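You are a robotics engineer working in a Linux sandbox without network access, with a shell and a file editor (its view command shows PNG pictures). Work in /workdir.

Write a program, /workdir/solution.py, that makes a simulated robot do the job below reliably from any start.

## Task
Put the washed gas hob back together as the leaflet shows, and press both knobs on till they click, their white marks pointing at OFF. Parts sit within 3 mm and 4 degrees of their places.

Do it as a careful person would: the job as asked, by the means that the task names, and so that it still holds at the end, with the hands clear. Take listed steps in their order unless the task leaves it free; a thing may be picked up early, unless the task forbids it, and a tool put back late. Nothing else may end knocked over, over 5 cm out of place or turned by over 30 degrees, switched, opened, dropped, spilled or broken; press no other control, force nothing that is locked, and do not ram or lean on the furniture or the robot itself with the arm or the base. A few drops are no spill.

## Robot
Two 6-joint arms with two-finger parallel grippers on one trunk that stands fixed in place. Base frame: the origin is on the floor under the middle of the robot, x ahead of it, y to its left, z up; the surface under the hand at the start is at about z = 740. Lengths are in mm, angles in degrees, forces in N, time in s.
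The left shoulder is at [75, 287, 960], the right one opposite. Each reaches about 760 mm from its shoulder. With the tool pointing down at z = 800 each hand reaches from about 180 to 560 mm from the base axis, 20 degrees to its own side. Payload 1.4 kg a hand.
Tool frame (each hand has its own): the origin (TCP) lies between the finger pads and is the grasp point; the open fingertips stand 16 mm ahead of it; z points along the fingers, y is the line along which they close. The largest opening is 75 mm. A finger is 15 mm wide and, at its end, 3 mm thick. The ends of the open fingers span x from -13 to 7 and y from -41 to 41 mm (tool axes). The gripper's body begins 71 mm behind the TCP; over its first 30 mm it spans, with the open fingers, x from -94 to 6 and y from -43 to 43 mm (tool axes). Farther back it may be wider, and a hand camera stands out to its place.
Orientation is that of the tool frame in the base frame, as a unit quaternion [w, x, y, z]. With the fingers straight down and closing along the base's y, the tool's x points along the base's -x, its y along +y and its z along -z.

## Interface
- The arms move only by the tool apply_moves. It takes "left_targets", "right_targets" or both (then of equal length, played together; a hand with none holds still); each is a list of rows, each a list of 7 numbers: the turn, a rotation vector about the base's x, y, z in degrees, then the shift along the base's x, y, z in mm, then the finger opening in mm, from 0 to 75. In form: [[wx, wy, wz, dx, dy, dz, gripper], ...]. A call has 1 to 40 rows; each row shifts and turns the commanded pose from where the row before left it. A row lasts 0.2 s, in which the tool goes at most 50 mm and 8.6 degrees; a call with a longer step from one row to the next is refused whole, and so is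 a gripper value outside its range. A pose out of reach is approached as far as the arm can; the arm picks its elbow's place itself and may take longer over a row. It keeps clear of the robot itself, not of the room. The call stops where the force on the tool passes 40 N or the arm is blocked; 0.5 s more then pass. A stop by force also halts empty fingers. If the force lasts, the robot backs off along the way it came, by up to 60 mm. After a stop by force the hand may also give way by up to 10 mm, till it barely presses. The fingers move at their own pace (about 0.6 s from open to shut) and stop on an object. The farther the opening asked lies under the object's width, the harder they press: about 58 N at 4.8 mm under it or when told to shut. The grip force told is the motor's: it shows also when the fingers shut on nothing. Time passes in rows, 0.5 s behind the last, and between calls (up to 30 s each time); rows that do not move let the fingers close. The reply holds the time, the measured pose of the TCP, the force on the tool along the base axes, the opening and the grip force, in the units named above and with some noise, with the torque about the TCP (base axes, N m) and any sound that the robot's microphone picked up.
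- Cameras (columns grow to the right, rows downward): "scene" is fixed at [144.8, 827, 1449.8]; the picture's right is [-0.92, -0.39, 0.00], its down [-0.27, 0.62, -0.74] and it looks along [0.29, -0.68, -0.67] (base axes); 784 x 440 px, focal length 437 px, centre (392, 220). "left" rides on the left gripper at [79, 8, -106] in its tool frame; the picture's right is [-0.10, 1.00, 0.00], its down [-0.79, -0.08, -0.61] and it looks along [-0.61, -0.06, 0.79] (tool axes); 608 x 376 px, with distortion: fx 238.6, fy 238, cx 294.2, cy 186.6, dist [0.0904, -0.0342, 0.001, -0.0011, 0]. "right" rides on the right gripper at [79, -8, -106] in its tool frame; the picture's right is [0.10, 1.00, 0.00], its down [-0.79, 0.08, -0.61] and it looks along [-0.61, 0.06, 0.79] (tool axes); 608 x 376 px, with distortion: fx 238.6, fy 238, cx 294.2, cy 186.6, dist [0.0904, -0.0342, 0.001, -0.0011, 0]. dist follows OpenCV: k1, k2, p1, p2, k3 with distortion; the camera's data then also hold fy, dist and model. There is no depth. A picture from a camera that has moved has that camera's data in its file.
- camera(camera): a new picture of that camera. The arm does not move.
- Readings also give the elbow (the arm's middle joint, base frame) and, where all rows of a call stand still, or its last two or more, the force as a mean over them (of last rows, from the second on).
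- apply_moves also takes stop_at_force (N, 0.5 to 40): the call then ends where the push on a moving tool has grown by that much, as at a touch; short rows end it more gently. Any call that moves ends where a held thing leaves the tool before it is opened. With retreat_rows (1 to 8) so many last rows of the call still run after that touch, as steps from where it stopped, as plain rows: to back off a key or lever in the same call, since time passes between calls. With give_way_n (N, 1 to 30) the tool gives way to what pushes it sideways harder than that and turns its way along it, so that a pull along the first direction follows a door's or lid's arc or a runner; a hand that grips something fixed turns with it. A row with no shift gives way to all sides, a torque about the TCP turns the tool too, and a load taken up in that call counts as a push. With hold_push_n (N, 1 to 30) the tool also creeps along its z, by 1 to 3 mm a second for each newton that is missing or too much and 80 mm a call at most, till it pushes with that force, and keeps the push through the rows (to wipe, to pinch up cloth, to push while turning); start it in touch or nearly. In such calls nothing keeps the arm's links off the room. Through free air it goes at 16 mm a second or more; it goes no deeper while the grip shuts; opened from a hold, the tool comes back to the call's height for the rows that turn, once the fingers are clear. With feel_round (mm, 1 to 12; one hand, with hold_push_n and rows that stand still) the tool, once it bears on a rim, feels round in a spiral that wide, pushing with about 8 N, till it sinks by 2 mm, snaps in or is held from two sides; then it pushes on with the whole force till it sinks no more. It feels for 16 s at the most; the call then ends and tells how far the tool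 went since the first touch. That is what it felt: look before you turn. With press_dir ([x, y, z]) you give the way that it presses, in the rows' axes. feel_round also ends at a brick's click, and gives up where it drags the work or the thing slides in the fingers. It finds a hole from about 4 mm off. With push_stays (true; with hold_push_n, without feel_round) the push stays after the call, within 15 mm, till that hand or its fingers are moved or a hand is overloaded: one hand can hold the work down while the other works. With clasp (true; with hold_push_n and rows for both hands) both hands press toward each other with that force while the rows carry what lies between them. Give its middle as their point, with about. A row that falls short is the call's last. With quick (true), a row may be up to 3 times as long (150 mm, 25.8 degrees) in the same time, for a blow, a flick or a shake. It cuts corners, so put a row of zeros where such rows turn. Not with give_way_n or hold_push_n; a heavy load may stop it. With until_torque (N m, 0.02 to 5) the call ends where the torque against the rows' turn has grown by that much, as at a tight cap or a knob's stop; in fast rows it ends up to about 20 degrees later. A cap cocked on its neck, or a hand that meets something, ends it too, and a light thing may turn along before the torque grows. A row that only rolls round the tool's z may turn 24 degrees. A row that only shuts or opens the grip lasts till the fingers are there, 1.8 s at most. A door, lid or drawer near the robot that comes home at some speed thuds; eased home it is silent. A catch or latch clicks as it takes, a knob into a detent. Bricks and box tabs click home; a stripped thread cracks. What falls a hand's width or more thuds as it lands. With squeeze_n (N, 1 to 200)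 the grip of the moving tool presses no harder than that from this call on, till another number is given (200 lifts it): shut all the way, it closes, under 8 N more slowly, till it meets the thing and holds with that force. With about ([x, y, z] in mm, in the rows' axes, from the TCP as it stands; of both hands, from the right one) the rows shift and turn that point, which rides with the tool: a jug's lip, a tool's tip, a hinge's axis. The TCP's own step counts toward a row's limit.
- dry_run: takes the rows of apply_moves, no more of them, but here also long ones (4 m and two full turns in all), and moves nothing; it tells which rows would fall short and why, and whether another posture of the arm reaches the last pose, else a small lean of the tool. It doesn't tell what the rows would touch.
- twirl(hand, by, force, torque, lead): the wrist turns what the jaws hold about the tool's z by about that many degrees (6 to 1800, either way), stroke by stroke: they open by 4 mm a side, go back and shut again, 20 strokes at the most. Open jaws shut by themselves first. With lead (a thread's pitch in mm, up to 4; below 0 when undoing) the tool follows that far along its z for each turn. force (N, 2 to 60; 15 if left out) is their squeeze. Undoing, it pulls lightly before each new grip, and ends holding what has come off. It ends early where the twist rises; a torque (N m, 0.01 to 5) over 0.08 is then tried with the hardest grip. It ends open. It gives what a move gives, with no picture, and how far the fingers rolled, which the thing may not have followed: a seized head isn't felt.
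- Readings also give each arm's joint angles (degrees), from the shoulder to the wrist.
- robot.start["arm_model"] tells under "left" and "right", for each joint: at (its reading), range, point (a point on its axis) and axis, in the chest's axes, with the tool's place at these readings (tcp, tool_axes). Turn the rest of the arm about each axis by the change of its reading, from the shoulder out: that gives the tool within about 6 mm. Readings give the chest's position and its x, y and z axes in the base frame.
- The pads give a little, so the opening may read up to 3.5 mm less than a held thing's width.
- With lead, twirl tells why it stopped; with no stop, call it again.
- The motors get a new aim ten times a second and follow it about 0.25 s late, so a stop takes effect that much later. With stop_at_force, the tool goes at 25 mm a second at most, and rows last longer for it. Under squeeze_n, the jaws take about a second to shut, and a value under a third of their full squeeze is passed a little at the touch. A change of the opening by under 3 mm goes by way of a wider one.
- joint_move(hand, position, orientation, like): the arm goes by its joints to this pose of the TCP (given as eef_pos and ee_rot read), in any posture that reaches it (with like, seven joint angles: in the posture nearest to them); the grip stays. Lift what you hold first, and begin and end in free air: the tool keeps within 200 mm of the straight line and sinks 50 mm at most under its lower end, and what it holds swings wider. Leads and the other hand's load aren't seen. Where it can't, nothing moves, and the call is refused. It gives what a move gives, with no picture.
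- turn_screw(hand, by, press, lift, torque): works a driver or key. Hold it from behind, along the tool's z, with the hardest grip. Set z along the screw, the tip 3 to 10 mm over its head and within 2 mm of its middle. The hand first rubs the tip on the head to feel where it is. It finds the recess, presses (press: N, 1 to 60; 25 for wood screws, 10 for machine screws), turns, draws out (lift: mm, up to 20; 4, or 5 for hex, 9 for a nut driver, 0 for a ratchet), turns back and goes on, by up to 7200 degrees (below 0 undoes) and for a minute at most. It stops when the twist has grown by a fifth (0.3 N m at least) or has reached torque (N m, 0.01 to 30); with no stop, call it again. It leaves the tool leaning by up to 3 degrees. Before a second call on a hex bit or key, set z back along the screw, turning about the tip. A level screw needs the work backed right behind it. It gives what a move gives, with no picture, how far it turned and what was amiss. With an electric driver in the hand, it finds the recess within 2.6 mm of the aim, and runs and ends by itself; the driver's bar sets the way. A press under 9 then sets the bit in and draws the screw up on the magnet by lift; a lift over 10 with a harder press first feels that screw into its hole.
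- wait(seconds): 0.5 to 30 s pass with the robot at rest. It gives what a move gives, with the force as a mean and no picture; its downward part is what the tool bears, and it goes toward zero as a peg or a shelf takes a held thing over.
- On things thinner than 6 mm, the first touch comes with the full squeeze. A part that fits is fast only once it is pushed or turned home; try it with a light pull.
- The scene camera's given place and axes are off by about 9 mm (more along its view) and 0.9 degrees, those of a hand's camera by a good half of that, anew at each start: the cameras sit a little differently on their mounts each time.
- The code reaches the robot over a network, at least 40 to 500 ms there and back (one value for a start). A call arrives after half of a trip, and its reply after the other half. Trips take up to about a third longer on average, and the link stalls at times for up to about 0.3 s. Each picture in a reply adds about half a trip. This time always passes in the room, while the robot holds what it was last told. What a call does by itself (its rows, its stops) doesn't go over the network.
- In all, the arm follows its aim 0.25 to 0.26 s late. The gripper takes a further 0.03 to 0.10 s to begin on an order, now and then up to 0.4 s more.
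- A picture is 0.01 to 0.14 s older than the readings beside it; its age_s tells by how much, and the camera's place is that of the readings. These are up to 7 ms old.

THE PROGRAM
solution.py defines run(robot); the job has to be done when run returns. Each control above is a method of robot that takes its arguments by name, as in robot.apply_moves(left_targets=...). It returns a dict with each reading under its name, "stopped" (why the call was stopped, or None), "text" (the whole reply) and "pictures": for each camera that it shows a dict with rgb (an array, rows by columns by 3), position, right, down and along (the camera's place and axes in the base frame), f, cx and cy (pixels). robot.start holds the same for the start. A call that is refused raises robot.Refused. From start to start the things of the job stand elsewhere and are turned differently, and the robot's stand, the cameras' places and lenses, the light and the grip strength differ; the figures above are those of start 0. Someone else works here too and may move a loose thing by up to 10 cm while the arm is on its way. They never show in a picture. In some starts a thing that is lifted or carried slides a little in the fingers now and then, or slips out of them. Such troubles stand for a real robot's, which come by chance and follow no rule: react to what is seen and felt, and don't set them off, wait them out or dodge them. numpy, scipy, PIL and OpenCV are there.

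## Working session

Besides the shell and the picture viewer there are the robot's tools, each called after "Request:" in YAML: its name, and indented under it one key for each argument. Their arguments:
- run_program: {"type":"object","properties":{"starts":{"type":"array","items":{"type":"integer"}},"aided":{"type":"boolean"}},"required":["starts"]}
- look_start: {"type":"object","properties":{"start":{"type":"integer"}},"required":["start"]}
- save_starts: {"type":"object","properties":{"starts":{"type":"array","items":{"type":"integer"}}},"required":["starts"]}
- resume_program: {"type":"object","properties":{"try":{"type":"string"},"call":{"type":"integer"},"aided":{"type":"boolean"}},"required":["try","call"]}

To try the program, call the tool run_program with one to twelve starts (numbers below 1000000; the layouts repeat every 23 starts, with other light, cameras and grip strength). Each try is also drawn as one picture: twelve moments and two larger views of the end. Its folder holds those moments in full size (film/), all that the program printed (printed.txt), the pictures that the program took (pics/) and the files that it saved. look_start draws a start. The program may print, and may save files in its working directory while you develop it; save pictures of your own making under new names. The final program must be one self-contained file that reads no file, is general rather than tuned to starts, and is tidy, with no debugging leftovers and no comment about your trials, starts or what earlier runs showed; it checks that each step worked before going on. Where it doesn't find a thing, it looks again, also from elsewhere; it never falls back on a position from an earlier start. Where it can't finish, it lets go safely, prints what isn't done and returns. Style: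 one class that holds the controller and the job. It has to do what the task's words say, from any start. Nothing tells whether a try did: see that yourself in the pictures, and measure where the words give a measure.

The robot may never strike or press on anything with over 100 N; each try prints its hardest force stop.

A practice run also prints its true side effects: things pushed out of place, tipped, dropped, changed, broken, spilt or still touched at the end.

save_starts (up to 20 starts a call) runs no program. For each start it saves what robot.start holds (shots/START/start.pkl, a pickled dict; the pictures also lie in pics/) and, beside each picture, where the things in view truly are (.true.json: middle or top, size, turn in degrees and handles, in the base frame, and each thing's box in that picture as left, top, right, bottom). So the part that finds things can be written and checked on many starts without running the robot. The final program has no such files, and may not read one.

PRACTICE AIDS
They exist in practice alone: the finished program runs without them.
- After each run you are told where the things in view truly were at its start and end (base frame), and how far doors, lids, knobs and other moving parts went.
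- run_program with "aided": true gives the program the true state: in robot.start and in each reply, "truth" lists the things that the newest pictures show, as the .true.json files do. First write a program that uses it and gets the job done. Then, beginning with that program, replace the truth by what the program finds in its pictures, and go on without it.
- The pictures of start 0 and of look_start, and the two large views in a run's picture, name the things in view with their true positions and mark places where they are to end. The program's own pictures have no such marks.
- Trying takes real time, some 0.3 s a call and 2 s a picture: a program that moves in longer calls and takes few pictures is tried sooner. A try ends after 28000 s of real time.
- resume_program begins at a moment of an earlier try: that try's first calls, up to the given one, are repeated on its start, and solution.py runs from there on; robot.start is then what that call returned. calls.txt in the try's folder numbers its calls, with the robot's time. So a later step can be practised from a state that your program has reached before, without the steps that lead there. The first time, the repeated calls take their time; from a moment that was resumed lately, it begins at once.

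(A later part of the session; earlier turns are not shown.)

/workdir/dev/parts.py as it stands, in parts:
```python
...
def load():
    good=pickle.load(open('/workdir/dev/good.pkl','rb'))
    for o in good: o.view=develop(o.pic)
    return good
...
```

Request:
run_program:
  starts: [310,311,312,313,314,315,316,317,318,319,320,321]
  aided: true

```text
start 310: the program ran to its end; ended at 897 s after 357 calls; force stops 0; side effects: none; picture: runs/047_start310/film.png
truly, at the start (base frame, mm): gas hob middle [572.0, 15.0, 776.0], turned -91.0 degrees; drip ring middle [444.0, 409.0, 748.0], turned -71.0 degrees; large burner crown middle [465.0, -311.0, 749.0], turned -87.0 degrees; large burner cap middle [542.0, 283.0, 748.0], turned -174.0 degrees; pan support middle [690.0, 327.0, 765.0], turned -83.0 degrees; knob bezel middle [406.0, 111.0, 744.0], turned -84.0 degrees; drip ring middle [400.0, -418.0, 748.0], turned 1.0 degrees; small burner crown middle [413.0, 258.0, 749.0], turned -26.0 degrees; small burner cap middle [389.0, -190.0, 748.0], turned -87.0 degrees; pan support middle [659.0, -365.0, 765.0], turned 95.0 degrees; knob bezel middle [381.0, -125.0, 744.0], turned -94.0 degrees; hob knob middle [363.0, -9.0, 755.0], turned 138.0 degrees; hob knob middle [565.0, -228.0, 755.0], turned -127.0 degrees; colander middle [280.0, 830.0, 953.0], turned 110.0 degrees; pot of basil middle [40.0, 770.0, 1000.0], turned 90.0 degrees
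truly, at the end (base frame, mm): gas hob middle [572.0, 15.0, 776.0], turned -91.0 degrees; drip ring middle [609.0, 106.0, 798.0], turned -101.0 degrees; large burner crown middle [609.0, 107.0, 811.0], turned -39.0 degrees; large burner cap middle [609.0, 107.0, 822.0], turned 164.0 degrees; pan support middle [609.0, 107.0, 815.0], turned -91.0 degrees; knob bezel middle [486.0, 110.0, 794.0], turned -117.0 degrees; drip ring middle [605.0, -78.0, 798.0], turned 57.0 degrees; small burner crown middle [604.0, -78.0, 811.0], turned -48.0 degrees; small burner cap middle [605.0, -78.0, 822.0], turned -30.0 degrees; pan support middle [605.0, -79.0, 815.0], turned 89.0 degrees; knob bezel middle [483.0, -76.0, 794.0], turned -95.0 degrees; hob knob middle [486.0, 109.0, 814.0], turned -91.0 degrees; hob knob middle [482.0, -76.0, 814.0], turned -92.0 degrees; pot of basil middle [40.0, 770.0, 1000.0], turned 90.0 degrees
Trying again: the small burner cap is not where it was
The hob is put together.

start 311: the program ran to its end; ended at 3422 s after 874 calls; force stops 0; side effects: none; picture: runs/047_start311/film.png
truly, at the start (base frame, mm): gas hob middle [658.0, -8.0, 776.0], turned 90.0 degrees; drip ring middle [455.0, 468.0, 748.0], turned 40.0 degrees; large burner crown middle [414.0, -211.0, 749.0], turned -79.0 degrees; large burner cap middle [466.0, 313.0, 748.0], turned -78.0 degrees; pan support middle [636.0, 392.0, 765.0], turned 165.0 degrees; knob bezel middle [412.0, 156.0, 744.0], turned -27.0 degrees; drip ring middle [462.0, -353.0, 748.0], turned 87.0 degrees; small burner crown middle [386.0, 293.0, 749.0], turned 177.0 degrees; small burner cap middle [476.0, -93.0, 748.0], turned -112.0 degrees; pan support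 middle [636.0, -321.0, 765.0], turned 80.0 degrees; knob bezel middle [427.0, -25.0, 744.0], turned -100.0 degrees; hob knob middle [445.0, 41.0, 755.0], turned -47.0 degrees; hob knob middle [487.0, -182.0, 755.0], turned 55.0 degrees
truly, at the end (base frame, mm): gas hob middle [658.0, -8.0, 776.0], turned 90.0 degrees; drip ring middle [546.0, 300.0, 766.0], turned 1.0 degrees; large burner crown middle [414.0, -211.0, 749.0], turned -79.0 degrees; large burner cap middle [466.0, 313.0, 748.0], turned -80.0 degrees; pan support middle [636.0, 392.0, 765.0], turned 165.0 degrees; knob bezel middle [412.0, 156.0, 744.0], turned -27.0 degrees; drip ring middle [625.0, -99.0, 798.0], turned 119.0 degrees; small burner crown middle [386.0, 293.0, 749.0], turned 177.0 degrees; small burner cap middle [476.0, -93.0, 748.0], turned -112.0 degrees; pan support middle [732.0, -303.0, 765.0], turned 78.0 degrees; knob bezel middle [427.0, -25.0, 744.0], turned -100.0 degrees; hob knob middle [445.0, 41.0, 755.0], turned -47.0 degrees; hob knob middle [487.0, -182.0, 755.0], turned 55.0 degrees
Trying again: the left arm was stopped: stopped in row 20 (left hand): the held thing left the tool; the commanded pose is now the measured one
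Trying again: a drip ring is not to be found
Trying again: a drip ring is not to be found
Trying again: a drip ring is not to be found
Trying again: a drip ring is not to be found
Trying again: a drip ring is not to be found
Trying again: a drip ring is not to be found
Trying again: a drip ring is not to be found
Trying again: a drip ring is not to be found
Trying again: a drip ring is not to be found
Trying again: a drip ring is not to be found
Trying again: a drip ring is not to be found
Trying again: a drip ring is not to be found
Trying again: a drip ring is not to be found
Not in place: drip ring, large burner crown, small burner crown, large burner cap, small burner cap, pan support, pan support, knob bezel, knob bezel, hob knob, hob knob

start 312: the program ran to its end; ended at 767 s after 325 calls; force stops 0; side effects: none; picture: runs/047_start312/film.png
truly, at the start (base frame, mm): gas hob middle [586.0, -69.0, 776.0], turned -87.0 degrees; drip ring middle [410.0, 304.0, 748.0], turned 2.0 degrees; large burner crown middle [385.0, -414.0, 749.0], turned 179.0 degrees; large burner cap middle [372.0, 90.0, 748.0], turned -80.0 degrees; pan support middle [598.0, 247.0, 765.0], turned -106.0 degrees; knob bezel middle [404.0, -33.0, 744.0], turned -98.0 degrees; drip ring middle [367.0, -529.0, 748.0], turned -79.0 degrees; small burner crown middle [434.0, 176.0, 749.0], turned 128.0 degrees; small burner cap middle [405.0, -210.0, 748.0], turned -31.0 degrees; pan support middle [701.0, -441.0, 765.0], turned -160.0 degrees; knob bezel middle [322.0, -50.0, 744.0], turned -140.0 degrees; hob knob middle [492.0, -326.0, 755.0], turned -150.0 degrees; hob knob middle [397.0, -296.0, 755.0], turned -133.0 degrees; potato middle [580.0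, 690.0, 937.0], turned 90.0 degrees
truly, at the end (base frame, mm): gas hob middle [586.0, -69.0, 776.0], turned -87.0 degrees; drip ring middle [616.0, 25.0, 798.0], turned -54.0 degrees; large burner crown middle [615.0, 26.0, 811.0], turned -94.0 degrees; large burner cap middle [616.0, 26.0, 822.0], turned -57.0 degrees; pan support middle [615.0, 26.0, 815.0], turned -87.0 degrees; knob bezel middle [504.0, -166.0, 794.0], turned -97.0 degrees; drip ring middle [626.0, -159.0, 798.0], turned 5.0 degrees; small burner crown middle [625.0, -160.0, 811.0], turned 81.0 degrees; small burner cap middle [625.0, -161.0, 822.0], turned -19.0 degrees; pan support middle [626.0, -160.0, 815.0], turned -177.0 degrees; knob bezel middle [493.0, 19.0, 794.0], turned -97.0 degrees; hob knob middle [503.0, -167.0, 814.0], turned -87.0 degrees; hob knob middle [493.0, 19.0, 814.0], turned -88.0 degrees
Trying again: the knob bezel is not where it was
The hob is put together.

start 313: the program ran to its end; ended at 814 s after 343 calls; force stops 0; side effects: none; picture: runs/047_start313/film.png
truly, at the start (base frame, mm): gas hob middle [597.0, 34.0, 776.0], turned -88.0 degrees; drip ring middle [474.0, 450.0, 748.0], turned 144.0 degrees; large burner crown middle [383.0, -226.0, 749.0], turned -94.0 degrees; large burner cap middle [418.0, 120.0, 748.0], turned 175.0 degrees; pan support middle [645.0, 365.0, 765.0], turned 176.0 degrees; knob bezel middle [336.0, 24.0, 744.0], turned 126.0 degrees; drip ring middle [418.0, -360.0, 748.0], turned 13.0 degrees; small burner crown middle [409.0, 281.0, 749.0], turned -123.0 degrees; small burner cap middle [416.0, -133.0, 748.0], turned -51.0 degrees; pan support middle [595.0, -316.0, 765.0], turned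 115.0 degrees; knob bezel middle [345.0, -43.0, 744.0], turned -11.0 degrees; hob knob middle [417.0, -9.0, 755.0], turned -110.0 degrees; hob knob middle [458.0, -243.0, 755.0], turned -168.0 degrees
truly, at the end (base frame, mm): gas hob middle [597.0, 34.0, 776.0], turned -88.0 degrees; drip ring middle [629.0, 128.0, 798.0], turned 78.0 degrees; large burner crown middle [628.0, 128.0, 811.0], turned -50.0 degrees; large burner cap middle [629.0, 128.0, 822.0], turned 178.0 degrees; pan support middle [628.0, 128.0, 815.0], turned -178.0 degrees; knob bezel middle [506.0, 124.0, 794.0], turned 148.0 degrees; drip ring middle [634.0, -58.0, 798.0], turned 65.0 degrees; small burner crown middle [635.0, -57.0, 811.0], turned -160.0 degrees; small burner cap middle [635.0, -57.0, 822.0], turned -58.0 degrees; pan support middle [635.0, -57.0, 815.0], turned 92.0 degrees; knob bezel middle [512.0, -62.0, 794.0], turned -27.0 degrees; hob knob middle [506.0, 124.0, 814.0], turned -88.0 degrees; hob knob middle [513.0, -62.0, 814.0], turned -89.0 degrees
Trying again: the pan support is not where it was
The hob is put together.

start 314: the program ran to its end; ended at 944 s after 373 calls; force stops 0; side effects: none; picture: runs/047_start314/film.png
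truly, at the start (base frame, mm): gas hob middle [545.0, 49.0, 776.0], turned -89.0 degrees; drip ring middle [412.0, 484.0, 748.0], turned 108.0 degrees; large burner crown middle [359.0, -142.0, 749.0], turned -110.0 degrees; large burner cap middle [371.0, 356.0, 748.0], turned 165.0 degrees; pan support middle [600.0, 424.0, 765.0], turned 6.0 degrees; knob bezel middle [265.0, 127.0, 744.0], turned -120.0 degrees; drip ring middle [362.0, -369.0, 748.0], turned -155.0 degrees; small burner crown middle [373.0, 230.0, 749.0], turned -13.0 degrees; small burner cap middle [308.0, 12.0, 748.0], turned -1.0 degrees; pan support middle [602.0, -282.0, 765.0], turned 130.0 degrees; knob bezel middle [300.0, 249.0, 744.0], turned -154.0 degrees; hob knob middle [329.0, 109.0, 755.0], turned 170.0 degrees; hob knob middle [429.0, -227.0, 755.0], turned -107.0 degrees
truly, at the end (base frame, mm): gas hob middle [545.0, 49.0, 776.0], turned -89.0 degrees; drip ring middle [578.0, 143.0, 798.0], turned 67.0 degrees; large burner crown middle [579.0, 142.0, 811.0], turned -83.0 degrees; large burner cap middle [579.0, 142.0, 822.0], turned 135.0 degrees; pan support middle [579.0, 143.0, 815.0], turned 1.0 degrees; knob bezel middle [458.0, -45.0, 794.0], turned -170.0 degrees; drip ring middle [581.0, -44.0, 798.0], turned -90.0 degrees; small burner crown middle [581.0, -44.0, 811.0], turned -23.0 degrees; small burner cap middle [582.0, -43.0, 822.0], turned -40.0 degrees; pan support middle [580.0, -44.0, 815.0], turned -179.0 degrees; knob bezel middle [457.0, 141.0, 794.0], turned -134.0 degrees; hob knob middle [456.0, 141.0, 814.0], turned -89.0 degrees; hob knob middle [459.0, -45.0, 814.0], turned -89.0 degrees
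Trying again: the pan support has slipped out of the fingers
The hob is put together.

start 315: the program ran to its end; ended at 810 s after 362 calls; force stops 0; side effects: none; picture: runs/047_start315/film.png
truly, at the start (base frame, mm): gas hob middle [588.0, -21.0, 776.0], turned -90.0 degrees; drip ring middle [418.0, 360.0, 748.0], turned 128.0 degrees; large burner crown middle [378.0, -281.0, 749.0], turned -75.0 degrees; large burner cap middle [484.0, 222.0, 748.0], turned -5.0 degrees; pan support middle [719.0, 273.0, 765.0], turned -79.0 degrees; knob bezel middle [375.0, 59.0, 744.0], turned 58.0 degrees; drip ring middle [419.0, -414.0, 748.0], turned -42.0 degrees; small burner crown middle [368.0, 152.0, 749.0], turned -23.0 degrees; small burner cap middle [382.0, -199.0, 748.0], turned -158.0 degrees; pan support middle [591.0, -377.0, 765.0], turned -91.0 degrees; knob bezel middle [370.0, -116.0, 744.0], turned -67.0 degrees; hob knob middle [362.0, -23.0, 755.0], turned -69.0 degrees; hob knob middle [461.0, -268.0, 755.0], turned 154.0 degrees; colander middle [280.0, 780.0, 953.0], turned 110.0 degrees; pot of basil middle [40.0, 720.0, 1000.0], turned 90.0 degrees; potato middle [580.0, 740.0, 937.0], turned 90.0 degrees
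truly, at the end (base frame, mm): gas hob middle [588.0, -21.0, 776.0], turned -90.0 degrees; drip ring middle [622.0, 71.0, 798.0], turned 110.0 degrees; large burner crown middle [622.0, 71.0, 811.0], turned -35.0 degrees; large burner cap middle [623.0, 71.0, 822.0], turned 25.0 degrees; pan support middle [623.0, 72.0, 815.0], turned -90.0 degrees; knob bezel middle [499.0, 72.0, 794.0], turned 69.0 degrees; drip ring middle [622.0, -114.0, 798.0], turned 8.0 degrees; small burner crown middle [622.0, -114.0, 811.0], turned -62.0 degrees; small burner cap middle [623.0, -114.0, 822.0], turned -156.0 degrees; pan support middle [622.0, -114.0, 815.0], turned 0.0 degrees; knob bezel middle [499.0, -114.0, 794.0], turned -97.0 degrees; hob knob middle [500.0, 72.0, 814.0], turned -90.0 degrees; hob knob middle [500.0, -114.0, 814.0], turned -90.0 degrees; pot of basil middle [40.0, 720.0, 1000.0], turned 90.0 degrees; colander middle [280.0, 780.0, 953.0], turned 110.0 degrees
Trying again: the right arm was stopped: stopped in row 11 (right hand): the held thing left the tool; the commanded pose is now the measured one
The hob is put together.

start 316: the program ran to its end; ended at 799 s after 381 calls; force stops 0; side effects: none; picture: runs/047_start316/film.png
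truly, at the start (base frame, mm): gas hob middle [418.0, 102.0, 776.0], turned -84.0 degrees; drip ring middle [282.0, 421.0, 748.0], turned -98.0 degrees; large burner crown middle [227.0, -213.0, 749.0], turned -91.0 degrees; large burner cap middle [202.0, 219.0, 748.0], turned 8.0 degrees; pan support middle [479.0, 424.0, 765.0], turned 54.0 degrees; knob bezel middle [232.0, 148.0, 744.0], turned -90.0 degrees; drip ring middle [222.0, -347.0, 748.0], turned 159.0 degrees; small burner crown middle [212.0, 316.0, 749.0], turned 89.0 degrees; small burner cap middle [312.0, -216.0, 748.0], turned -81.0 degrees; pan support middle [546.0, -281.0, 765.0], turned 100.0 degrees; knob bezel middle [222.0, 91.0, 744.0], turned -1.0 degrees; hob knob middle [219.0, 18.0, 755.0], turned -73.0 degrees; hob knob middle [381.0, -262.0, 755.0], turned -137.0 degrees; leaflet middle [683.0, 48.0, 873.0], turned -92.0 degrees
truly, at the end (base frame, mm): gas hob middle [418.0, 102.0, 776.0], turned -84.0 degrees; drip ring middle [442.0, 197.0, 798.0], turned -163.0 degrees; large burner crown middle [442.0, 198.0, 811.0], turned 36.0 degrees; large burner cap middle [443.0, 198.0, 822.0], turned 34.0 degrees; pan support middle [443.0, 197.0, 815.0], turned 6.0 degrees; knob bezel middle [321.0, 186.0, 794.0], turned -124.0 degrees; drip ring middle [462.0, 13.0, 798.0], turned -91.0 degrees; small burner crown middle [461.0, 13.0, 811.0], turned 113.0 degrees; small burner cap middle [461.0, 13.0, 822.0], turned -75.0 degrees; pan support middle [462.0, 14.0, 815.0], turned 96.0 degrees; knob bezel middle [340.0, -1.0, 794.0], turned 56.0 degrees; hob knob middle [320.0, 185.0, 814.0], turned -84.0 degrees; hob knob middle [340.0, 0.0, 814.0], turned -84.0 degrees
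The hob is put together.

start 317: the program ran to its end; ended at 1066 s after 454 calls; force stops 0; side effects: none; picture: runs/047_start317/film.png
truly, at the start (base frame, mm): gas hob middle [573.0, 0.0, 776.0], turned -84.0 degrees; drip ring middle [441.0, 419.0, 748.0], turned 17.0 degrees; large burner crown middle [376.0, -257.0, 749.0], turned 132.0 degrees; large burner cap middle [373.0, 202.0, 748.0], turned 92.0 degrees; pan support middle [670.0, 364.0, 765.0], turned 122.0 degrees; knob bezel middle [365.0, 83.0, 744.0], turned -101.0 degrees; drip ring middle [499.0, -409.0, 748.0], turned 147.0 degrees; small burner crown middle [502.0, 306.0, 749.0], turned 176.0 degrees; small burner cap middle [358.0, -152.0, 748.0], turned -77.0 degrees; pan support middle [761.0, -346.0, 765.0], turned 62.0 degrees; knob bezel middle [363.0, -85.0, 744.0], turned -94.0 degrees; hob knob middle [384.0, 4.0, 755.0], turned -47.0 degrees; hob knob middle [552.0, -285.0, 755.0], turned -81.0 degrees; colander middle [280.0, 830.0, 953.0], turned 110.0 degrees
truly, at the end (base frame, mm): gas hob middle [573.0, 0.0, 776.0], turned -84.0 degrees; drip ring middle [598.0, 95.0, 798.0], turned -24.0 degrees; large burner crown middle [598.0, 96.0, 811.0], turned 170.0 degrees; large burner cap middle [598.0, 95.0, 822.0], turned 98.0 degrees; pan support middle [598.0, 96.0, 815.0], turned 96.0 degrees; knob bezel middle [476.0, 84.0, 794.0], turned -74.0 degrees; drip ring middle [617.0, -89.0, 798.0], turned -163.0 degrees; small burner crown middle [616.0, -89.0, 811.0], turned 124.0 degrees; small burner cap middle [616.0, -89.0, 822.0], turned -51.0 degrees; pan support middle [617.0, -89.0, 815.0], turned 96.0 degrees; knob bezel middle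 [494.0, -101.0, 794.0], turned -128.0 degrees; hob knob middle [476.0, 83.0, 814.0], turned -83.0 degrees; hob knob middle [495.0, -102.0, 814.0], turned -85.0 degrees
Trying again: the small burner cap is not where it was
Trying again: the right arm was stopped: stopped in row 8 (right hand): the arm was blocked; the commanded pose is now the measured one
Trying again: the right arm was stopped: stopped in row 8 (right hand): the arm was blocked; the commanded pose is now the measured one
Trying again: the right arm was stopped: stopped in row 8 (right hand): the arm was blocked; the commanded pose is now the measured one
Trying again: the right arm was stopped: stopped in row 8 (right hand): the arm was blocked; the commanded pose is now the measured one
Trying again: the right arm was stopped: stopped in row 8 (right hand): the arm was blocked; the commanded pose is now the measured one
Trying again: the pan support is not where it was
The hob is put together.

start 318: the program ran to its end; ended at 712 s after 322 calls; force stops 0; side effects: none; picture: runs/047_start318/film.png
truly, at the start (base frame, mm): gas hob middle [508.0, 70.0, 776.0], turned -90.0 degrees; drip ring middle [364.0, 459.0, 748.0], turned 101.0 degrees; large burner crown middle [316.0, -248.0, 749.0], turned -175.0 degrees; large burner cap middle [336.0, 237.0, 748.0], turned 0.0 degrees; pan support middle [626.0, 377.0, 765.0], turned -159.0 degrees; knob bezel middle [318.0, 108.0, 744.0], turned 4.0 degrees; drip ring middle [378.0, -352.0, 748.0], turned -178.0 degrees; small burner crown middle [448.0, 334.0, 749.0], turned -23.0 degrees; small burner cap middle [338.0, -124.0, 748.0], turned -99.0 degrees; pan support middle [562.0, -253.0, 765.0], turned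 -148.0 degrees; knob bezel middle [294.0, -51.0, 744.0], turned 39.0 degrees; hob knob middle [335.0, 46.0, 755.0], turned 93.0 degrees; hob knob middle [415.0, -231.0, 755.0], turned -41.0 degrees
truly, at the end (base frame, mm): gas hob middle [508.0, 70.0, 776.0], turned -90.0 degrees; drip ring middle [543.0, 162.0, 798.0], turned 61.0 degrees; large burner crown middle [542.0, 163.0, 811.0], turned -125.0 degrees; large burner cap middle [542.0, 163.0, 822.0], turned 9.0 degrees; pan support middle [543.0, 163.0, 815.0], turned -180.0 degrees; knob bezel middle [420.0, 163.0, 794.0], turned 24.0 degrees; drip ring middle [543.0, -22.0, 798.0], turned -125.0 degrees; small burner crown middle [542.0, -23.0, 811.0], turned -64.0 degrees; small burner cap middle [543.0, -23.0, 822.0], turned -100.0 degrees; pan support middle [542.0, -23.0, 815.0], turned -180.0 degrees; knob bezel middle [420.0, -23.0, 794.0], turned 8.0 degrees; hob knob middle [420.0, 163.0, 814.0], turned -90.0 degrees; hob knob middle [420.0, -23.0, 814.0], turned -90.0 degrees
The hob is put together.

start 319: the program ran to its end; ended at 765 s after 336 calls; force stops 0; side effects: none; picture: runs/047_start319/film.png
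truly, at the start (base frame, mm): gas hob middle [480.0, -3.0, 776.0], turned -88.0 degrees; drip ring middle [308.0, 403.0, 748.0], turned 21.0 degrees; large burner crown middle [287.0, -240.0, 749.0], turned -18.0 degrees; large burner cap middle [268.0, 140.0, 748.0], turned -2.0 degrees; pan support middle [566.0, 330.0, 765.0], turned -152.0 degrees; knob bezel middle [426.0, 265.0, 744.0], turned -3.0 degrees; drip ring middle [297.0, -428.0, 748.0], turned -176.0 degrees; small burner crown middle [332.0, 255.0, 749.0], turned -18.0 degrees; small burner cap middle [286.0, -134.0, 748.0], turned -26.0 degrees; pan support middle [635.0, -340.0, 765.0], turned 163.0 degrees; knob bezel middle [303.0, -55.0, 744.0], turned -179.0 degrees; hob knob middle [295.0, 29.0, 755.0], turned -113.0 degrees; hob knob middle [424.0, -369.0, 755.0], turned -168.0 degrees; potato middle [480.0, 790.0, 937.0], turned 90.0 degrees
truly, at the end (base frame, mm): gas hob middle [480.0, -3.0, 776.0], turned -88.0 degrees; drip ring middle [513.0, 90.0, 798.0], turned -27.0 degrees; large burner crown middle [511.0, 91.0, 811.0], turned 14.0 degrees; large burner cap middle [511.0, 91.0, 822.0], turned 40.0 degrees; pan support middle [512.0, 91.0, 815.0], turned -178.0 degrees; knob bezel middle [389.0, 88.0, 794.0], turned -20.0 degrees; drip ring middle [518.0, -95.0, 798.0], turned -125.0 degrees; small burner crown middle [518.0, -95.0, 811.0], turned -65.0 degrees; small burner cap middle [518.0, -95.0, 822.0], turned -55.0 degrees; pan support middle [517.0, -95.0, 815.0], turned -178.0 degrees; knob bezel middle [396.0, -99.0, 794.0], turned 172.0 degrees; hob knob middle [389.0, 87.0, 814.0], turned -88.0 degrees; hob knob middle [396.0, -99.0, 814.0], turned -88.0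 degrees
The hob is put together.

start 320: the program ran to its end; ended at 781 s after 369 calls; force stops 0; side effects: none; picture: runs/047_start320/film.png
truly, at the start (base frame, mm): gas hob middle [658.0, 2.0, 776.0], turned -89.0 degrees; drip ring middle [432.0, 414.0, 748.0], turned -73.0 degrees; large burner crown middle [424.0, -235.0, 749.0], turned -92.0 degrees; large burner cap middle [449.0, 202.0, 748.0], turned -81.0 degrees; pan support middle [641.0, 328.0, 765.0], turned 61.0 degrees; knob bezel middle [430.0, 67.0, 744.0], turned -129.0 degrees; drip ring middle [541.0, -367.0, 748.0], turned -82.0 degrees; small burner crown middle [463.0, 293.0, 749.0], turned 97.0 degrees; small burner cap middle [489.0, -122.0, 748.0], turned -96.0 degrees; pan support middle [718.0, -318.0, 765.0], turned -21.0 degrees; knob bezel middle [402.0, -58.0, 744.0], turned 108.0 degrees; hob knob middle [467.0, -30.0, 755.0], turned -96.0 degrees; hob knob middle [579.0, -261.0, 755.0], turned -135.0 degrees
truly, at the end (base frame, mm): gas hob middle [658.0, 2.0, 776.0], turned -89.0 degrees; drip ring middle [691.0, 95.0, 798.0], turned -128.0 degrees; large burner crown middle [691.0, 96.0, 811.0], turned -49.0 degrees; large burner cap middle [691.0, 96.0, 822.0], turned -88.0 degrees; pan support middle [691.0, 96.0, 815.0], turned 91.0 degrees; knob bezel middle [569.0, 94.0, 794.0], turned -117.0 degrees; drip ring middle [694.0, -91.0, 798.0], turned -40.0 degrees; small burner crown middle [693.0, -90.0, 811.0], turned 61.0 degrees; small burner cap middle [693.0, -90.0, 822.0], turned -94.0 degrees; pan support middle [694.0, -90.0, 815.0], turned 2.0 degrees; knob bezel middle [572.0, -92.0, 794.0], turned 91.0 degrees; hob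 knob middle [568.0, 94.0, 814.0], turned -89.0 degrees; hob knob middle [572.0, -92.0, 814.0], turned -89.0 degrees; pot of basil middle [90.0, 770.0, 1000.0], turned 90.0 degrees
The hob is put together.

start 321: the program ran to its end; ended at 3455 s after 855 calls; force stops 0; side effects: none; picture: runs/047_start321/film.png
truly, at the start (base frame, mm): gas hob middle [536.0, -19.0, 776.0], turned -88.0 degrees; drip ring middle [476.0, 293.0, 748.0], turned 161.0 degrees; large burner crown middle [349.0, -309.0, 749.0], turned -1.0 degrees; large burner cap middle [322.0, 156.0, 748.0], turned -115.0 degrees; pan support middle [690.0, 298.0, 765.0], turned -148.0 degrees; knob bezel middle [354.0, 38.0, 744.0], turned 126.0 degrees; drip ring middle [361.0, -428.0, 748.0], turned -115.0 degrees; small burner crown middle [358.0, 347.0, 749.0], turned 2.0 degrees; small burner cap middle [352.0, -158.0, 748.0], turned -3.0 degrees; pan support middle [537.0, -361.0, 765.0], turned 97.0 degrees; knob bezel middle [325.0, -236.0, 744.0], turned 116.0 degrees; hob knob middle [304.0, -45.0, 755.0], turned 104.0 degrees; hob knob middle [421.0, -302.0, 755.0], turned -60.0 degrees
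truly, at the end (base frame, mm): gas hob middle [536.0, -19.0, 776.0], turned -88.0 degrees; drip ring middle [569.0, 101.0, 813.0], turned 163.0 degrees; large burner crown middle [349.0, -309.0, 749.0], turned -1.0 degrees; large burner cap middle [322.0, 156.0, 748.0], turned -115.0 degrees; pan support middle [690.0, 298.0, 765.0], turned -148.0 degrees; knob bezel middle [354.0, 38.0, 744.0], turned 126.0 degrees; drip ring middle [361.0, -428.0, 748.0], turned -115.0 degrees; small burner crown middle [358.0, 347.0, 749.0], turned 2.0 degrees; small burner cap middle [352.0, -158.0, 748.0], turned -3.0 degrees; pan support middle [537.0, -361.0, 765.0], turned 97.0 degrees; knob bezel middle [325.0, -236.0, 744.0], turned 116.0 degrees; hob knob middle [304.0, -45.0, 755.0], turned 104.0 degrees; hob knob middle [421.0, -302.0, 755.0], turned -60.0 degrees; colander middle [230.0, 780.0, 953.0], turned 110.0 degrees
Trying again: the left arm was stopped: stopped in row 26 (left hand): the held thing left the tool; the commanded pose is now the measured one
Trying again: a drip ring is not to be found
Trying again: a drip ring is not to be found
Trying again: a drip ring is not to be found
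Trying again: a drip ring is not to be found
Trying again: a drip ring is not to be found
Trying again: a drip ring is not to be found
Trying again: a drip ring is not to be found
Trying again: a drip ring is not to be found
Trying again: a drip ring is not to be found
Trying again: a drip ring is not to be found
Trying again: a drip ring is not to be found
Trying again: a drip ring is not to be found
Trying again: a drip ring is not to be found
Not in place: drip ring, drip ring, large burner crown, small burner crown, large burner cap, small burner cap, pan support, pan support, knob bezel, knob bezel, hob knob, hob knob
```

```bash
cd /workdir; grep -h VERDICT runs/047_*/log.txt; for s in 311 321; do grep -E "PLAN|TROUBLE|SEATED|SEARCH|RECOVER|SLID|heard|INSTALL|WALK|END" runs/047_start$s/log.txt | head -12 | cut -c1-220; python3 - <<E
import pickle,glob
f=sorted(glob.glob('/workdir/runs/047_start$s/v/[0-9]*.pkl'))[-1]
d=pickle.load(open(f,'rb'))
for t in d['truth']:
    if t['name'] in('drip ring','gas hob'): print(t)
E
done; grep -h "END real" runs/047_*/log.txt; cat /tmp/full.py /tmp/v.py
```

```text
356 896 VERDICT OK n=12 worst 2.4 mm 1 deg hob moved 0 mm 0 deg
873 3422 VERDICT [('drip ring', np.float64(228.0), -32.0, 0, 21), ('large burner crown', np.float64(235.3), -62.0, 0, 0), ('large burner cap', np.float64(442.4), -74.0, 0, 0), ('pan support', np.float64(307.3), -50.0, 15.0, 0), ('knob bezel', np.float64(339.5), -50.0, 0, 0), ('drip ring', np.float64(3.6), 0.0, 0, 0), ('small burner crown', np.float64(314.6), -62.0, 0, 0), ('small burner cap', np.float64(230.2), -74.0, 0, 0), ('pan support', np.float64(230.0), -50.0, 12.0, 0), ('hob knob', np.float64(269.5), -59.0, 35.0, 0)] n=10 worst 442.4 mm 35 deg hob moved 0 mm 0 deg
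324 766 VERDICT OK n=12 worst 2.3 mm 1 deg hob moved 0 mm 0 deg
342 814 VERDICT OK n=12 worst 2.3 mm 1 deg hob moved 0 mm 0 deg
372 943 VERDICT OK n=12 worst 2.7 mm 0 deg hob moved 0 mm 0 deg
361 810 VERDICT OK n=12 worst 3.0 mm 0 deg hob moved 0 mm 0 deg
380 799 VERDICT OK n=12 worst 2.8 mm 0 deg hob moved 0 mm 0 deg
453 1066 VERDICT OK n=12 worst 3.2 mm 1 deg hob moved 0 mm 0 deg
321 712 VERDICT OK n=12 worst 2.0 mm 0 deg hob moved 0 mm 0 deg
335 765 VERDICT OK n=12 worst 2.2 mm 0 deg hob moved 0 mm 0 deg
368 781 VERDICT OK n=12 worst 2.6 mm 1 deg hob moved 0 mm 0 deg
854 3455 VERDICT [('drip ring', np.float64(25.8), 15.0, 0, 17), ('large burner crown', np.float64(442.6), -62.0, 0, 0), ('large burner cap', np.float64(259.6), -74.0, 0, 0), ('pan support', np.float64(253.7), -50.0, 30.0, 0), ('knob bezel', np.float64(98.5), -50.0, 0, 0), ('drip ring', np.float64(382.9), -50.0, 0, 0), ('small burner crown', np.float64(506.6), -62.0, 0, 0), ('small burner cap', np.float64(228.2), -74.0, 0, 0), ('pan support', np.float64(253.2), -50.0, 5.0, 0), ('knob bezel', np.float64(176.4), -50.0, 0, 0), ('hob knob', np.float64(164.9), -59.0, 168.0, 0), ('hob knob', np.float64(189.8), -59.0, 28.0, 0)] n=12 worst 506.6 mm 168 deg hob moved 0 mm 0 deg
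31 76 INSTALL drip ring 0 real 398 cpu 60
31 76 PLAN drip ring right grip (0, 51.4, -15) tilt 27 az 20 -> 52 cost 0.7 final [634.6 -93.  791. ] 2.4s
52 141 SEATED drip ring True [1.2 1.3 -0.3 | -0.1 -0.1 0.0]
52 141 INSTALL drip ring 1 real 445 cpu 64
52 141 PLAN drip ring left grip (0, -51.4, 15) tilt 20 az 0 -> -68 cost 0.7 final [629.3  92.9 791. ] 0.8s
61 161   load q 0.12 0.60 SLID [3.0 0.4 3.1 | 3.4 0.2 -0.0] 
62 166 TROUBLE the left arm was stopped: stopped in row 20 (left hand): the held thing left the tool; the commanded pose is now the measured one
62 166 RECOVER left drip ring 0.0
65 171 RECOVER right None 17.7
65 171 SEARCH drip ring [581.6 329.5 844.6]
125 389 TROUBLE a drip ring is not to be found
125 389 RECOVER left None 75.0
{'name': 'gas hob', 'centre': [658.0, -8.0, 776.0], 'size': [380.0, 245.0, 73.0], 'yaw': 90.0, 'tilt': 0, 'foot_top_z': [740.0, 813.0]}
{'name': 'drip ring', 'centre': [546.0, 300.0, 766.0], 'size': [112.0, 112.0, 16.0], 'yaw': 1.0, 'tilt': 21, 'foot_top_z': [733.0, 799.0]}
{'name': 'drip ring', 'centre': [625.0, -99.0, 798.0], 'size': [112.0, 112.0, 16.0], 'yaw': 119.0, 'tilt': 0, 'foot_top_z': [790.0, 806.0]}
31 82 INSTALL drip ring 0 real 401 cpu 61
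31 82 PLAN drip ring left grip (0, 51.4, -15) tilt 11 az 20 -> 12 cost 0.3 final [559.6  78.3 791. ] 3.4s
42 133   load q 0.31 0.72 SLID [2.4 0.8 2.5 | -2.0 -0.5 0.0] 
43 139 TROUBLE the left arm was stopped: stopped in row 26 (left hand): the held thing left the tool; the commanded pose is now the measured one
43 139 RECOVER left drip ring 0.0
46 144 RECOVER right None 75.0
46 144 SEARCH drip ring [564.6  78.4 843.3]
106 364 TROUBLE a drip ring is not to be found
106 364 RECOVER left None 75.0
108 398 RECOVER right None 75.0
108 398 SEARCH drip ring [564.6  78.4 843.3]
168 618 TROUBLE a drip ring is not to be found
{'name': 'gas hob', 'centre': [536.0, -19.0, 776.0], 'size': [380.0, 245.0, 73.0], 'yaw': -88.0, 'tilt': 0, 'foot_top_z': [740.0, 813.0]}
{'name': 'drip ring', 'centre': [569.0, 101.0, 813.0], 'size': [112.0, 112.0, 16.0], 'yaw': 163.0, 'tilt': 17, 'foot_top_z': [785.0, 840.0]}
{'name': 'drip ring', 'centre': [361.0, -428.0, 748.0], 'size': [112.0, 112.0, 16.0], 'yaw': -115.0, 'tilt': 0, 'foot_top_z': [740.0, 756.0]}
356 896 END real 1222s cpu 115
873 3422 END real 7392s cpu 5172
324 766 END real 1073s cpu 100
342 814 END real 1178s cpu 120
372 943 END real 1351s cpu 164
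361 810 END real 1356s cpu 215
380 799 END real 1198s cpu 115
453 1066 END real 1670s cpu 262
321 712 END real 1093s cpu 106
335 765 END real 1107s cpu 108
368 781 END real 1183s cpu 118
854 3455 END real 7452s cpu 5184
import sys; sys.path.insert(0,'/workdir/dev')
from off import *
run=sys.argv[1]; ims=[]
for n in map(int,sys.argv[2:]):
    v=view(run,n); im=draw(v,v.hobthing+v.things,others=v.hand,k=2,crop=False); im=cv2.resize(im,None,fx=.65,fy=.65,interpolation=cv2.INTER_AREA); cv2.putText(im,str(n),(3,14),0,.5,(0,255,255),1); ims.append(im)
if len(ims)%2: ims.append(0*ims[0])
cv2.imwrite('/tmp/p.png',np.vstack([np.hstack(ims[i:i+2]) for i in range(0,len(ims),2)]))
import sys; sys.path.insert(0,'/workdir/dev')
from off import *
run=sys.argv[1]; ims=[]
for n in map(int,sys.argv[3:]):
    v=view(run,n); k=int(sys.argv[2]); i=[j for j,p in enumerate(v.d['parts']) if p[0]==k]; i=min(i,key=lambda j:np.linalg.norm(v.things[j][1][:3,3]-v.tool[:3,3]))
    m,p=v.things[i]; r=KINDS[k].radius*1.5
    ims.append(np.vstack([crop(v,p@pose((0,0,KINDS[k].height/2)),r,260),crop(v,p@pose((0,0,KINDS[k].height/2)),r,260,[(m,p)],others=v.hand)]))
cv2.imwrite('/tmp/p.png',np.hstack(ims))
```

View /workdir/runs/047_start321/film.png

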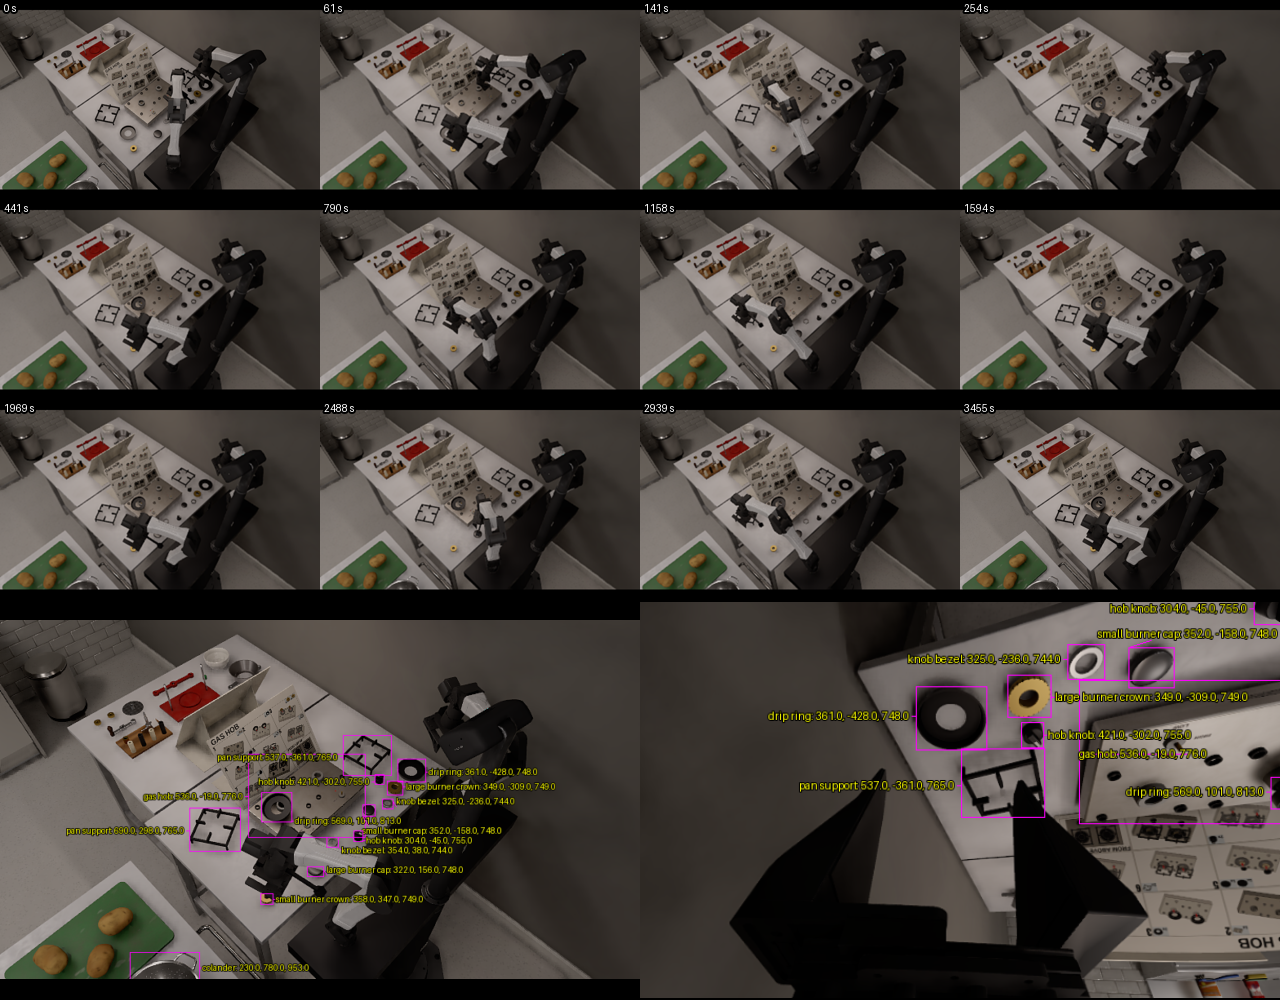

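```bash
cd /workdir && for f in runs/0{2,3,4}*/log.txt; do if grep -qE "left the tool|slipped out" $f; then echo "== $f"; grep -nE "fingers 0 |load q|TROUBLE.*(left the tool|slipped)|SEARCH|PLAN|found" $f | grep -B4 -A2 -E "TROUBLE" | cut -d: -f2- | cut -c1-170 | grep -v "^--" | head -16; fi; done
```

```text
== runs/020_start8/log.txt
356 621   load q 0.53 0.64  [-0.2 -0.1 -0.3 | -0.1 0.3 -0.0] off [0.4 1.1 1.3 | -0.5 0.3 0.4]
360 626 PLAN large burner cap left grip (0, 0, 0) tilt 40 az -30 -> -31 cost 3.2 final [654.4  74.4 814. ] 0.2s
371 650   fingers 0 57.4 moved [ 0.3  0.5 -0. ]
373 652   load q 0.95 0.00  [-0.4 0.1 -0.3 | 0.2 0.5 0.0] 
374 656 TROUBLE the left arm was stopped: stopped in row 13 (left hand): the held thing left the tool; the commanded pose is now the measured one
376 659 SEARCH large burner cap [444.3 171.5 803.5]
378 663   found large burner cap [433.6 195.4 739.9] yaw -0 q 0.89
== runs/041_start35/log.txt
47 136   load q 0.65 0.00  [1.3 0.3 2.5 | -2.4 -0.8 0.0] off [2.2 0.4 26.8 | 0.5 -0.7 0.2]
50 141   load q 0.55 0.58  [1.2 0.3 2.7 | -2.7 -0.8 0.0] off [1.5 -0.5 -0.3 | 0.1 -0.3 0.0]
54 148 PLAN drip ring left grip (0, -51.4, 15) tilt 20 az 0 -> -69 cost 0.7 final [628.4  91.6 791. ] 0.4s
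65 172   fingers 0 3.4 moved [ 0.9 -0.2  0.3]
66 174 TROUBLE the left arm was stopped: stopped in row 7 (left hand): the held thing left the tool; the commanded pose is now the measured one
69 179 SEARCH drip ring [457.3 473.6 765. ]
71 182   found drip ring [455.5 475.1 739.9] yaw -0 q 0.63
== runs/041_start86/log.txt
236 509   load q 0.66 0.67  [-0.1 -0.3 -0.3 | -0.2 0.1 -0.0] off [0.6 1.0 -0.9 | -0.0 -0.0 0.1]
240 516 PLAN pan support right grip (-47, 0, 0) tilt 11 az 10 -> 6 cost 0.6 final [443.   11.5 791. ] 0.1s
247 534   fingers 0 6.7 moved [-0.4  0.6 -0.4]
249 536   load q 0.05 0.19  [0.0 0.0 0.0 | 0.0 0.0 0.0] 
250 538 TROUBLE the right arm was stopped: stopped in row 1 (right hand): the held thing left the tool; the commanded pose is now the measured one
253 542 SEARCH pan support [ 533.2 -279.8  774.7]
255 545   found pan support [ 519.9 -283.2  740.9] yaw 11 q 0.89
== runs/043_start209/log.txt
81 199   load q 0.61 0.62  [0.6 -0.0 1.2 | -1.6 0.1 0.0] off [1.3 -1.2 26.8 | -0.4 -0.4 0.1]
84 204   load q 0.51 0.52  [0.5 0.1 1.3 | -1.7 0.2 0.0] off [0.2 -0.1 0.2 | -0.3 0.1 0.1]
88 210 PLAN large burner crown left grip (0, 0, 0) tilt 45 az -60 -> -29 cost 4.1 final [627.3  35.8 802. ] 0.6s
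98 238   fingers 0 56.0 moved [-0.2 -0.2 -1.2]
99 241 TROUBLE the left arm was stopped: stopped in row 7 (left hand): the held thing left the tool; the commanded pose is now the measured one
102 245 SEARCH large burner crown [ 356.  -294.3  776.5]
106 260   found large burner crown [ 354.4 -287.1  740.1] yaw 0 q 0.76
== runs/043_start210/log.txt
98 234   load q 0.67 0.69  [-0.1 0.1 0.1 | -0.3 0.3 -0.0] off [0.7 -2.8 18.0 | -1.5 -0.2 0.1]
100 237   load q 0.60 0.62  [-0.0 0.0 -0.1 | -0.3 0.0 0.0] off [0.5 -2.1 -0.1 | -0.7 -0.2 0.1]
104 243 PLAN small burner crown right grip (0, 0, 0) tilt 45 az 60 -> 25 cost 3.8 final [510.1 -85.3 802. ] 0.2s
114 270   fingers 0 42.9 moved [-0.  -0.6 -1.7]
115 273 TROUBLE the right arm was stopped: stopped in row 7 (right hand): the held thing left the tool; the commanded pose is now the measured one
118 277 SEARCH small burner crown [295.  304.1 769.7]
122 291   found small burner crown [288.7 305.5 739.6] yaw -0 q 0.77
== runs/044_start208/log.txt
188 388   load q 0.74 0.00  [0.0 0.1 -0.0 | 0.2 -0.1 -0.0] off [1.0 -1.0 -0.2 | 1.2 0.2 -0.2]
192 393 PLAN small burner cap right grip (0, 0, 0) tilt 40 az 20 -> 20 cost 2.4 final [ 636.  -134.2  814. ] 0.2s
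199 413   fingers 0 43.0 moved [-0.3  0.  -0.2]
201 415   load q 0.49 0.79 SLID [0.4 0.2 -0.7 | -0.9 1.8 0.0] 
202 418 TROUBLE the right arm was stopped: stopped in row 8 (right hand): the held thing left the tool; the commanded pose is now the measured one
205 422 SEARCH small burner cap [ 399.1 -175.1  854.9]
207 425   found small burner cap [ 398.9 -178.7  740. ] yaw 0 q 0.87
== runs/046_start304/log.txt
134 348   load q 0.43 0.79 SLID [-0.6 -0.2 -0.6 | 0.1 0.8 0.0] off [1.3 0.1 0.4 | 0.2 0.4 0.1]
138 355 PLAN large burner cap left grip (0, 0, 0) tilt 34 az -10 -> -10 cost 2.4 final [616.1 164.9 814. ] 0.2s
144 370   fingers 0 57.7 moved [ 0. -0. -0.]
146 372   load q 0.64 0.64  [0.1 0.0 0.3 | 0.1 0.4 -0.0] 
147 376 TROUBLE the left arm was stopped: stopped in row 10 (left hand): the held thing left the tool; the commanded pose is now the measured one
150 381 SEARCH large burner cap [406.3 242.2 860.4]
152 385   found large burner cap [409.7 278.2 739.9] yaw 0 q 0.86
== runs/047_start311/log.txt
48 134   load q 0.54 0.58  [0.3 -0.2 2.3 | -2.9 -0.9 -0.0] off [1.1 0.4 -0.1 | -0.2 -0.4 0.1]
52 141 PLAN drip ring left grip (0, -51.4, 15) tilt 20 az 0 -> -68 cost 0.7 final [629.3  92.9 791. ] 0.8s
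59 159   fingers 0 3.3 moved [-0.1 -0.1 -0.2]
61 161   load q 0.12 0.60 SLID [3.0 0.4 3.1 | 3.4 0.2 -0.0] 
62 166 TROUBLE the left arm was stopped: stopped in row 20 (left hand): the held thing left the tool; the commanded pose is now the measured one
65 171 SEARCH drip ring [581.6 329.5 844.6]
89 231   found hob knob [ 498.9 -176.3  739.9] yaw 57 q 0.89
125 389   found pan support [635.3 399.5 739.8] yaw -14 q 0.74
125 389   found large burner cap [467.1 317.4 739.7] yaw 0 q 0.73
125 389   found large burner crown [ 426.  -207.3  740.2] yaw -0 q 0.54
125 389   found small burner crown [388.4 294.9 740. ] yaw 0 q 0.52
125 389 TROUBLE a drip ring is not to be found
127 422 SEARCH drip ring [581.6 329.5 844.6]
151 482   found hob knob [ 499.6 -176.4  739.4] yaw 55 q 0.90
187 640   found pan support [635.2 399.5 740.1] yaw -14 q 0.73
187 640   found knob bezel [416.3 159.1 739.7] yaw 0 q 0.69
== runs/047_start314/log.txt
201 511   load q 0.95 0.00  [-2.2 0.1 -2.2 | -0.0 2.7 0.0] off [2.9 -1.1 16.0 | -0.3 -0.8 -0.1]
203 515   load q 0.71 0.72  [-2.3 0.1 -2.2 | 0.0 2.8 0.1] off [0.2 -0.3 -0.6 | 0.0 0.0 -0.1]
207 524 PLAN pan support right grip (-47, 0, 0) tilt 27 az 40 -> 1 cost 1.1 final [595.8 -44.8 791. ] 0.1s
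216 550   fingers 0 6.9 moved [-0.1  0.3 -0.8]
217 552 TROUBLE the pan support has slipped out of the fingers
219 556 SEARCH pan support [ 633.4 -282.9  785.1]
221 560   found pan support [ 614.5 -284.5  741.1] yaw 42 q 0.80
== runs/047_start315/log.txt
192 431   load q 0.79 0.00  [-0.1 0.0 -0.8 | 0.1 0.3 -0.0] off [1.2 -0.0 -0.3 | 0.0 -0.1 -0.1]
196 437 PLAN pan support right grip (-47, 0, 0) tilt 27 az -1 -> 1 cost 0.6 final [ 635.7 -107.1  791. ] 0.1s
205 459   fingers 0 6.8 moved [-0.   0.2 -0.3]
207 461   load q 1.00 0.00  [-0.0 -0.1 -0.5 | -0.2 0.1 0.2] 
208 464 TROUBLE the right arm was stopped: stopped in row 11 (right hand): the held thing left the tool; the commanded pose is now the measured one
211 469 SEARCH pan support [ 629.4 -363.9  869. ]
234 526   found hob knob [ 478.8 -262.5  739.6] yaw 155 q 0.89
== runs/047_start321/log.txt
31 82   found drip ring [ 356.2 -426.1  740.2] yaw 0 q 0.60
31 82 PLAN drip ring left grip (0, 51.4, -15) tilt 11 az 20 -> 12 cost 0.3 final [559.6  78.3 791. ] 3.4s
40 131   fingers 0 3.0 moved [-0.   0.1  0.4]
42 133   load q 0.31 0.72 SLID [2.4 0.8 2.5 | -2.0 -0.5 0.0] 
43 139 TROUBLE the left arm was stopped: stopped in row 26 (left hand): the held thing left the tool; the commanded pose is now the measured one
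46 144 SEARCH drip ring [564.6  78.4 843.3]
70 205   found pan support [ 531.6 -357.7  741.2] yaw 7 q 0.91
106 364   found knob bezel [ 318.8 -233.2  739.7] yaw 0 q 0.80
106 364   found large burner crown [ 343.9 -306.2  739.7] yaw -0 q 0.79
106 364   found small burner crown [348.4 349.6 739.8] yaw -0 q 0.73
106 364   found drip ring [ 356.9 -425.9  740.2] yaw 0 q 0.56
106 364 TROUBLE a drip ring is not to be found
108 398 SEARCH drip ring [564.6  78.4 843.3]
132 460   found pan support [ 532.  -357.1  740.9] yaw 7 q 0.91
168 618   found large burner crown [ 343.3 -306.4  740.4] yaw -0 q 0.78
168 618   found knob bezel [ 318.8 -233.5  739.8] yaw -0 q 0.76
```

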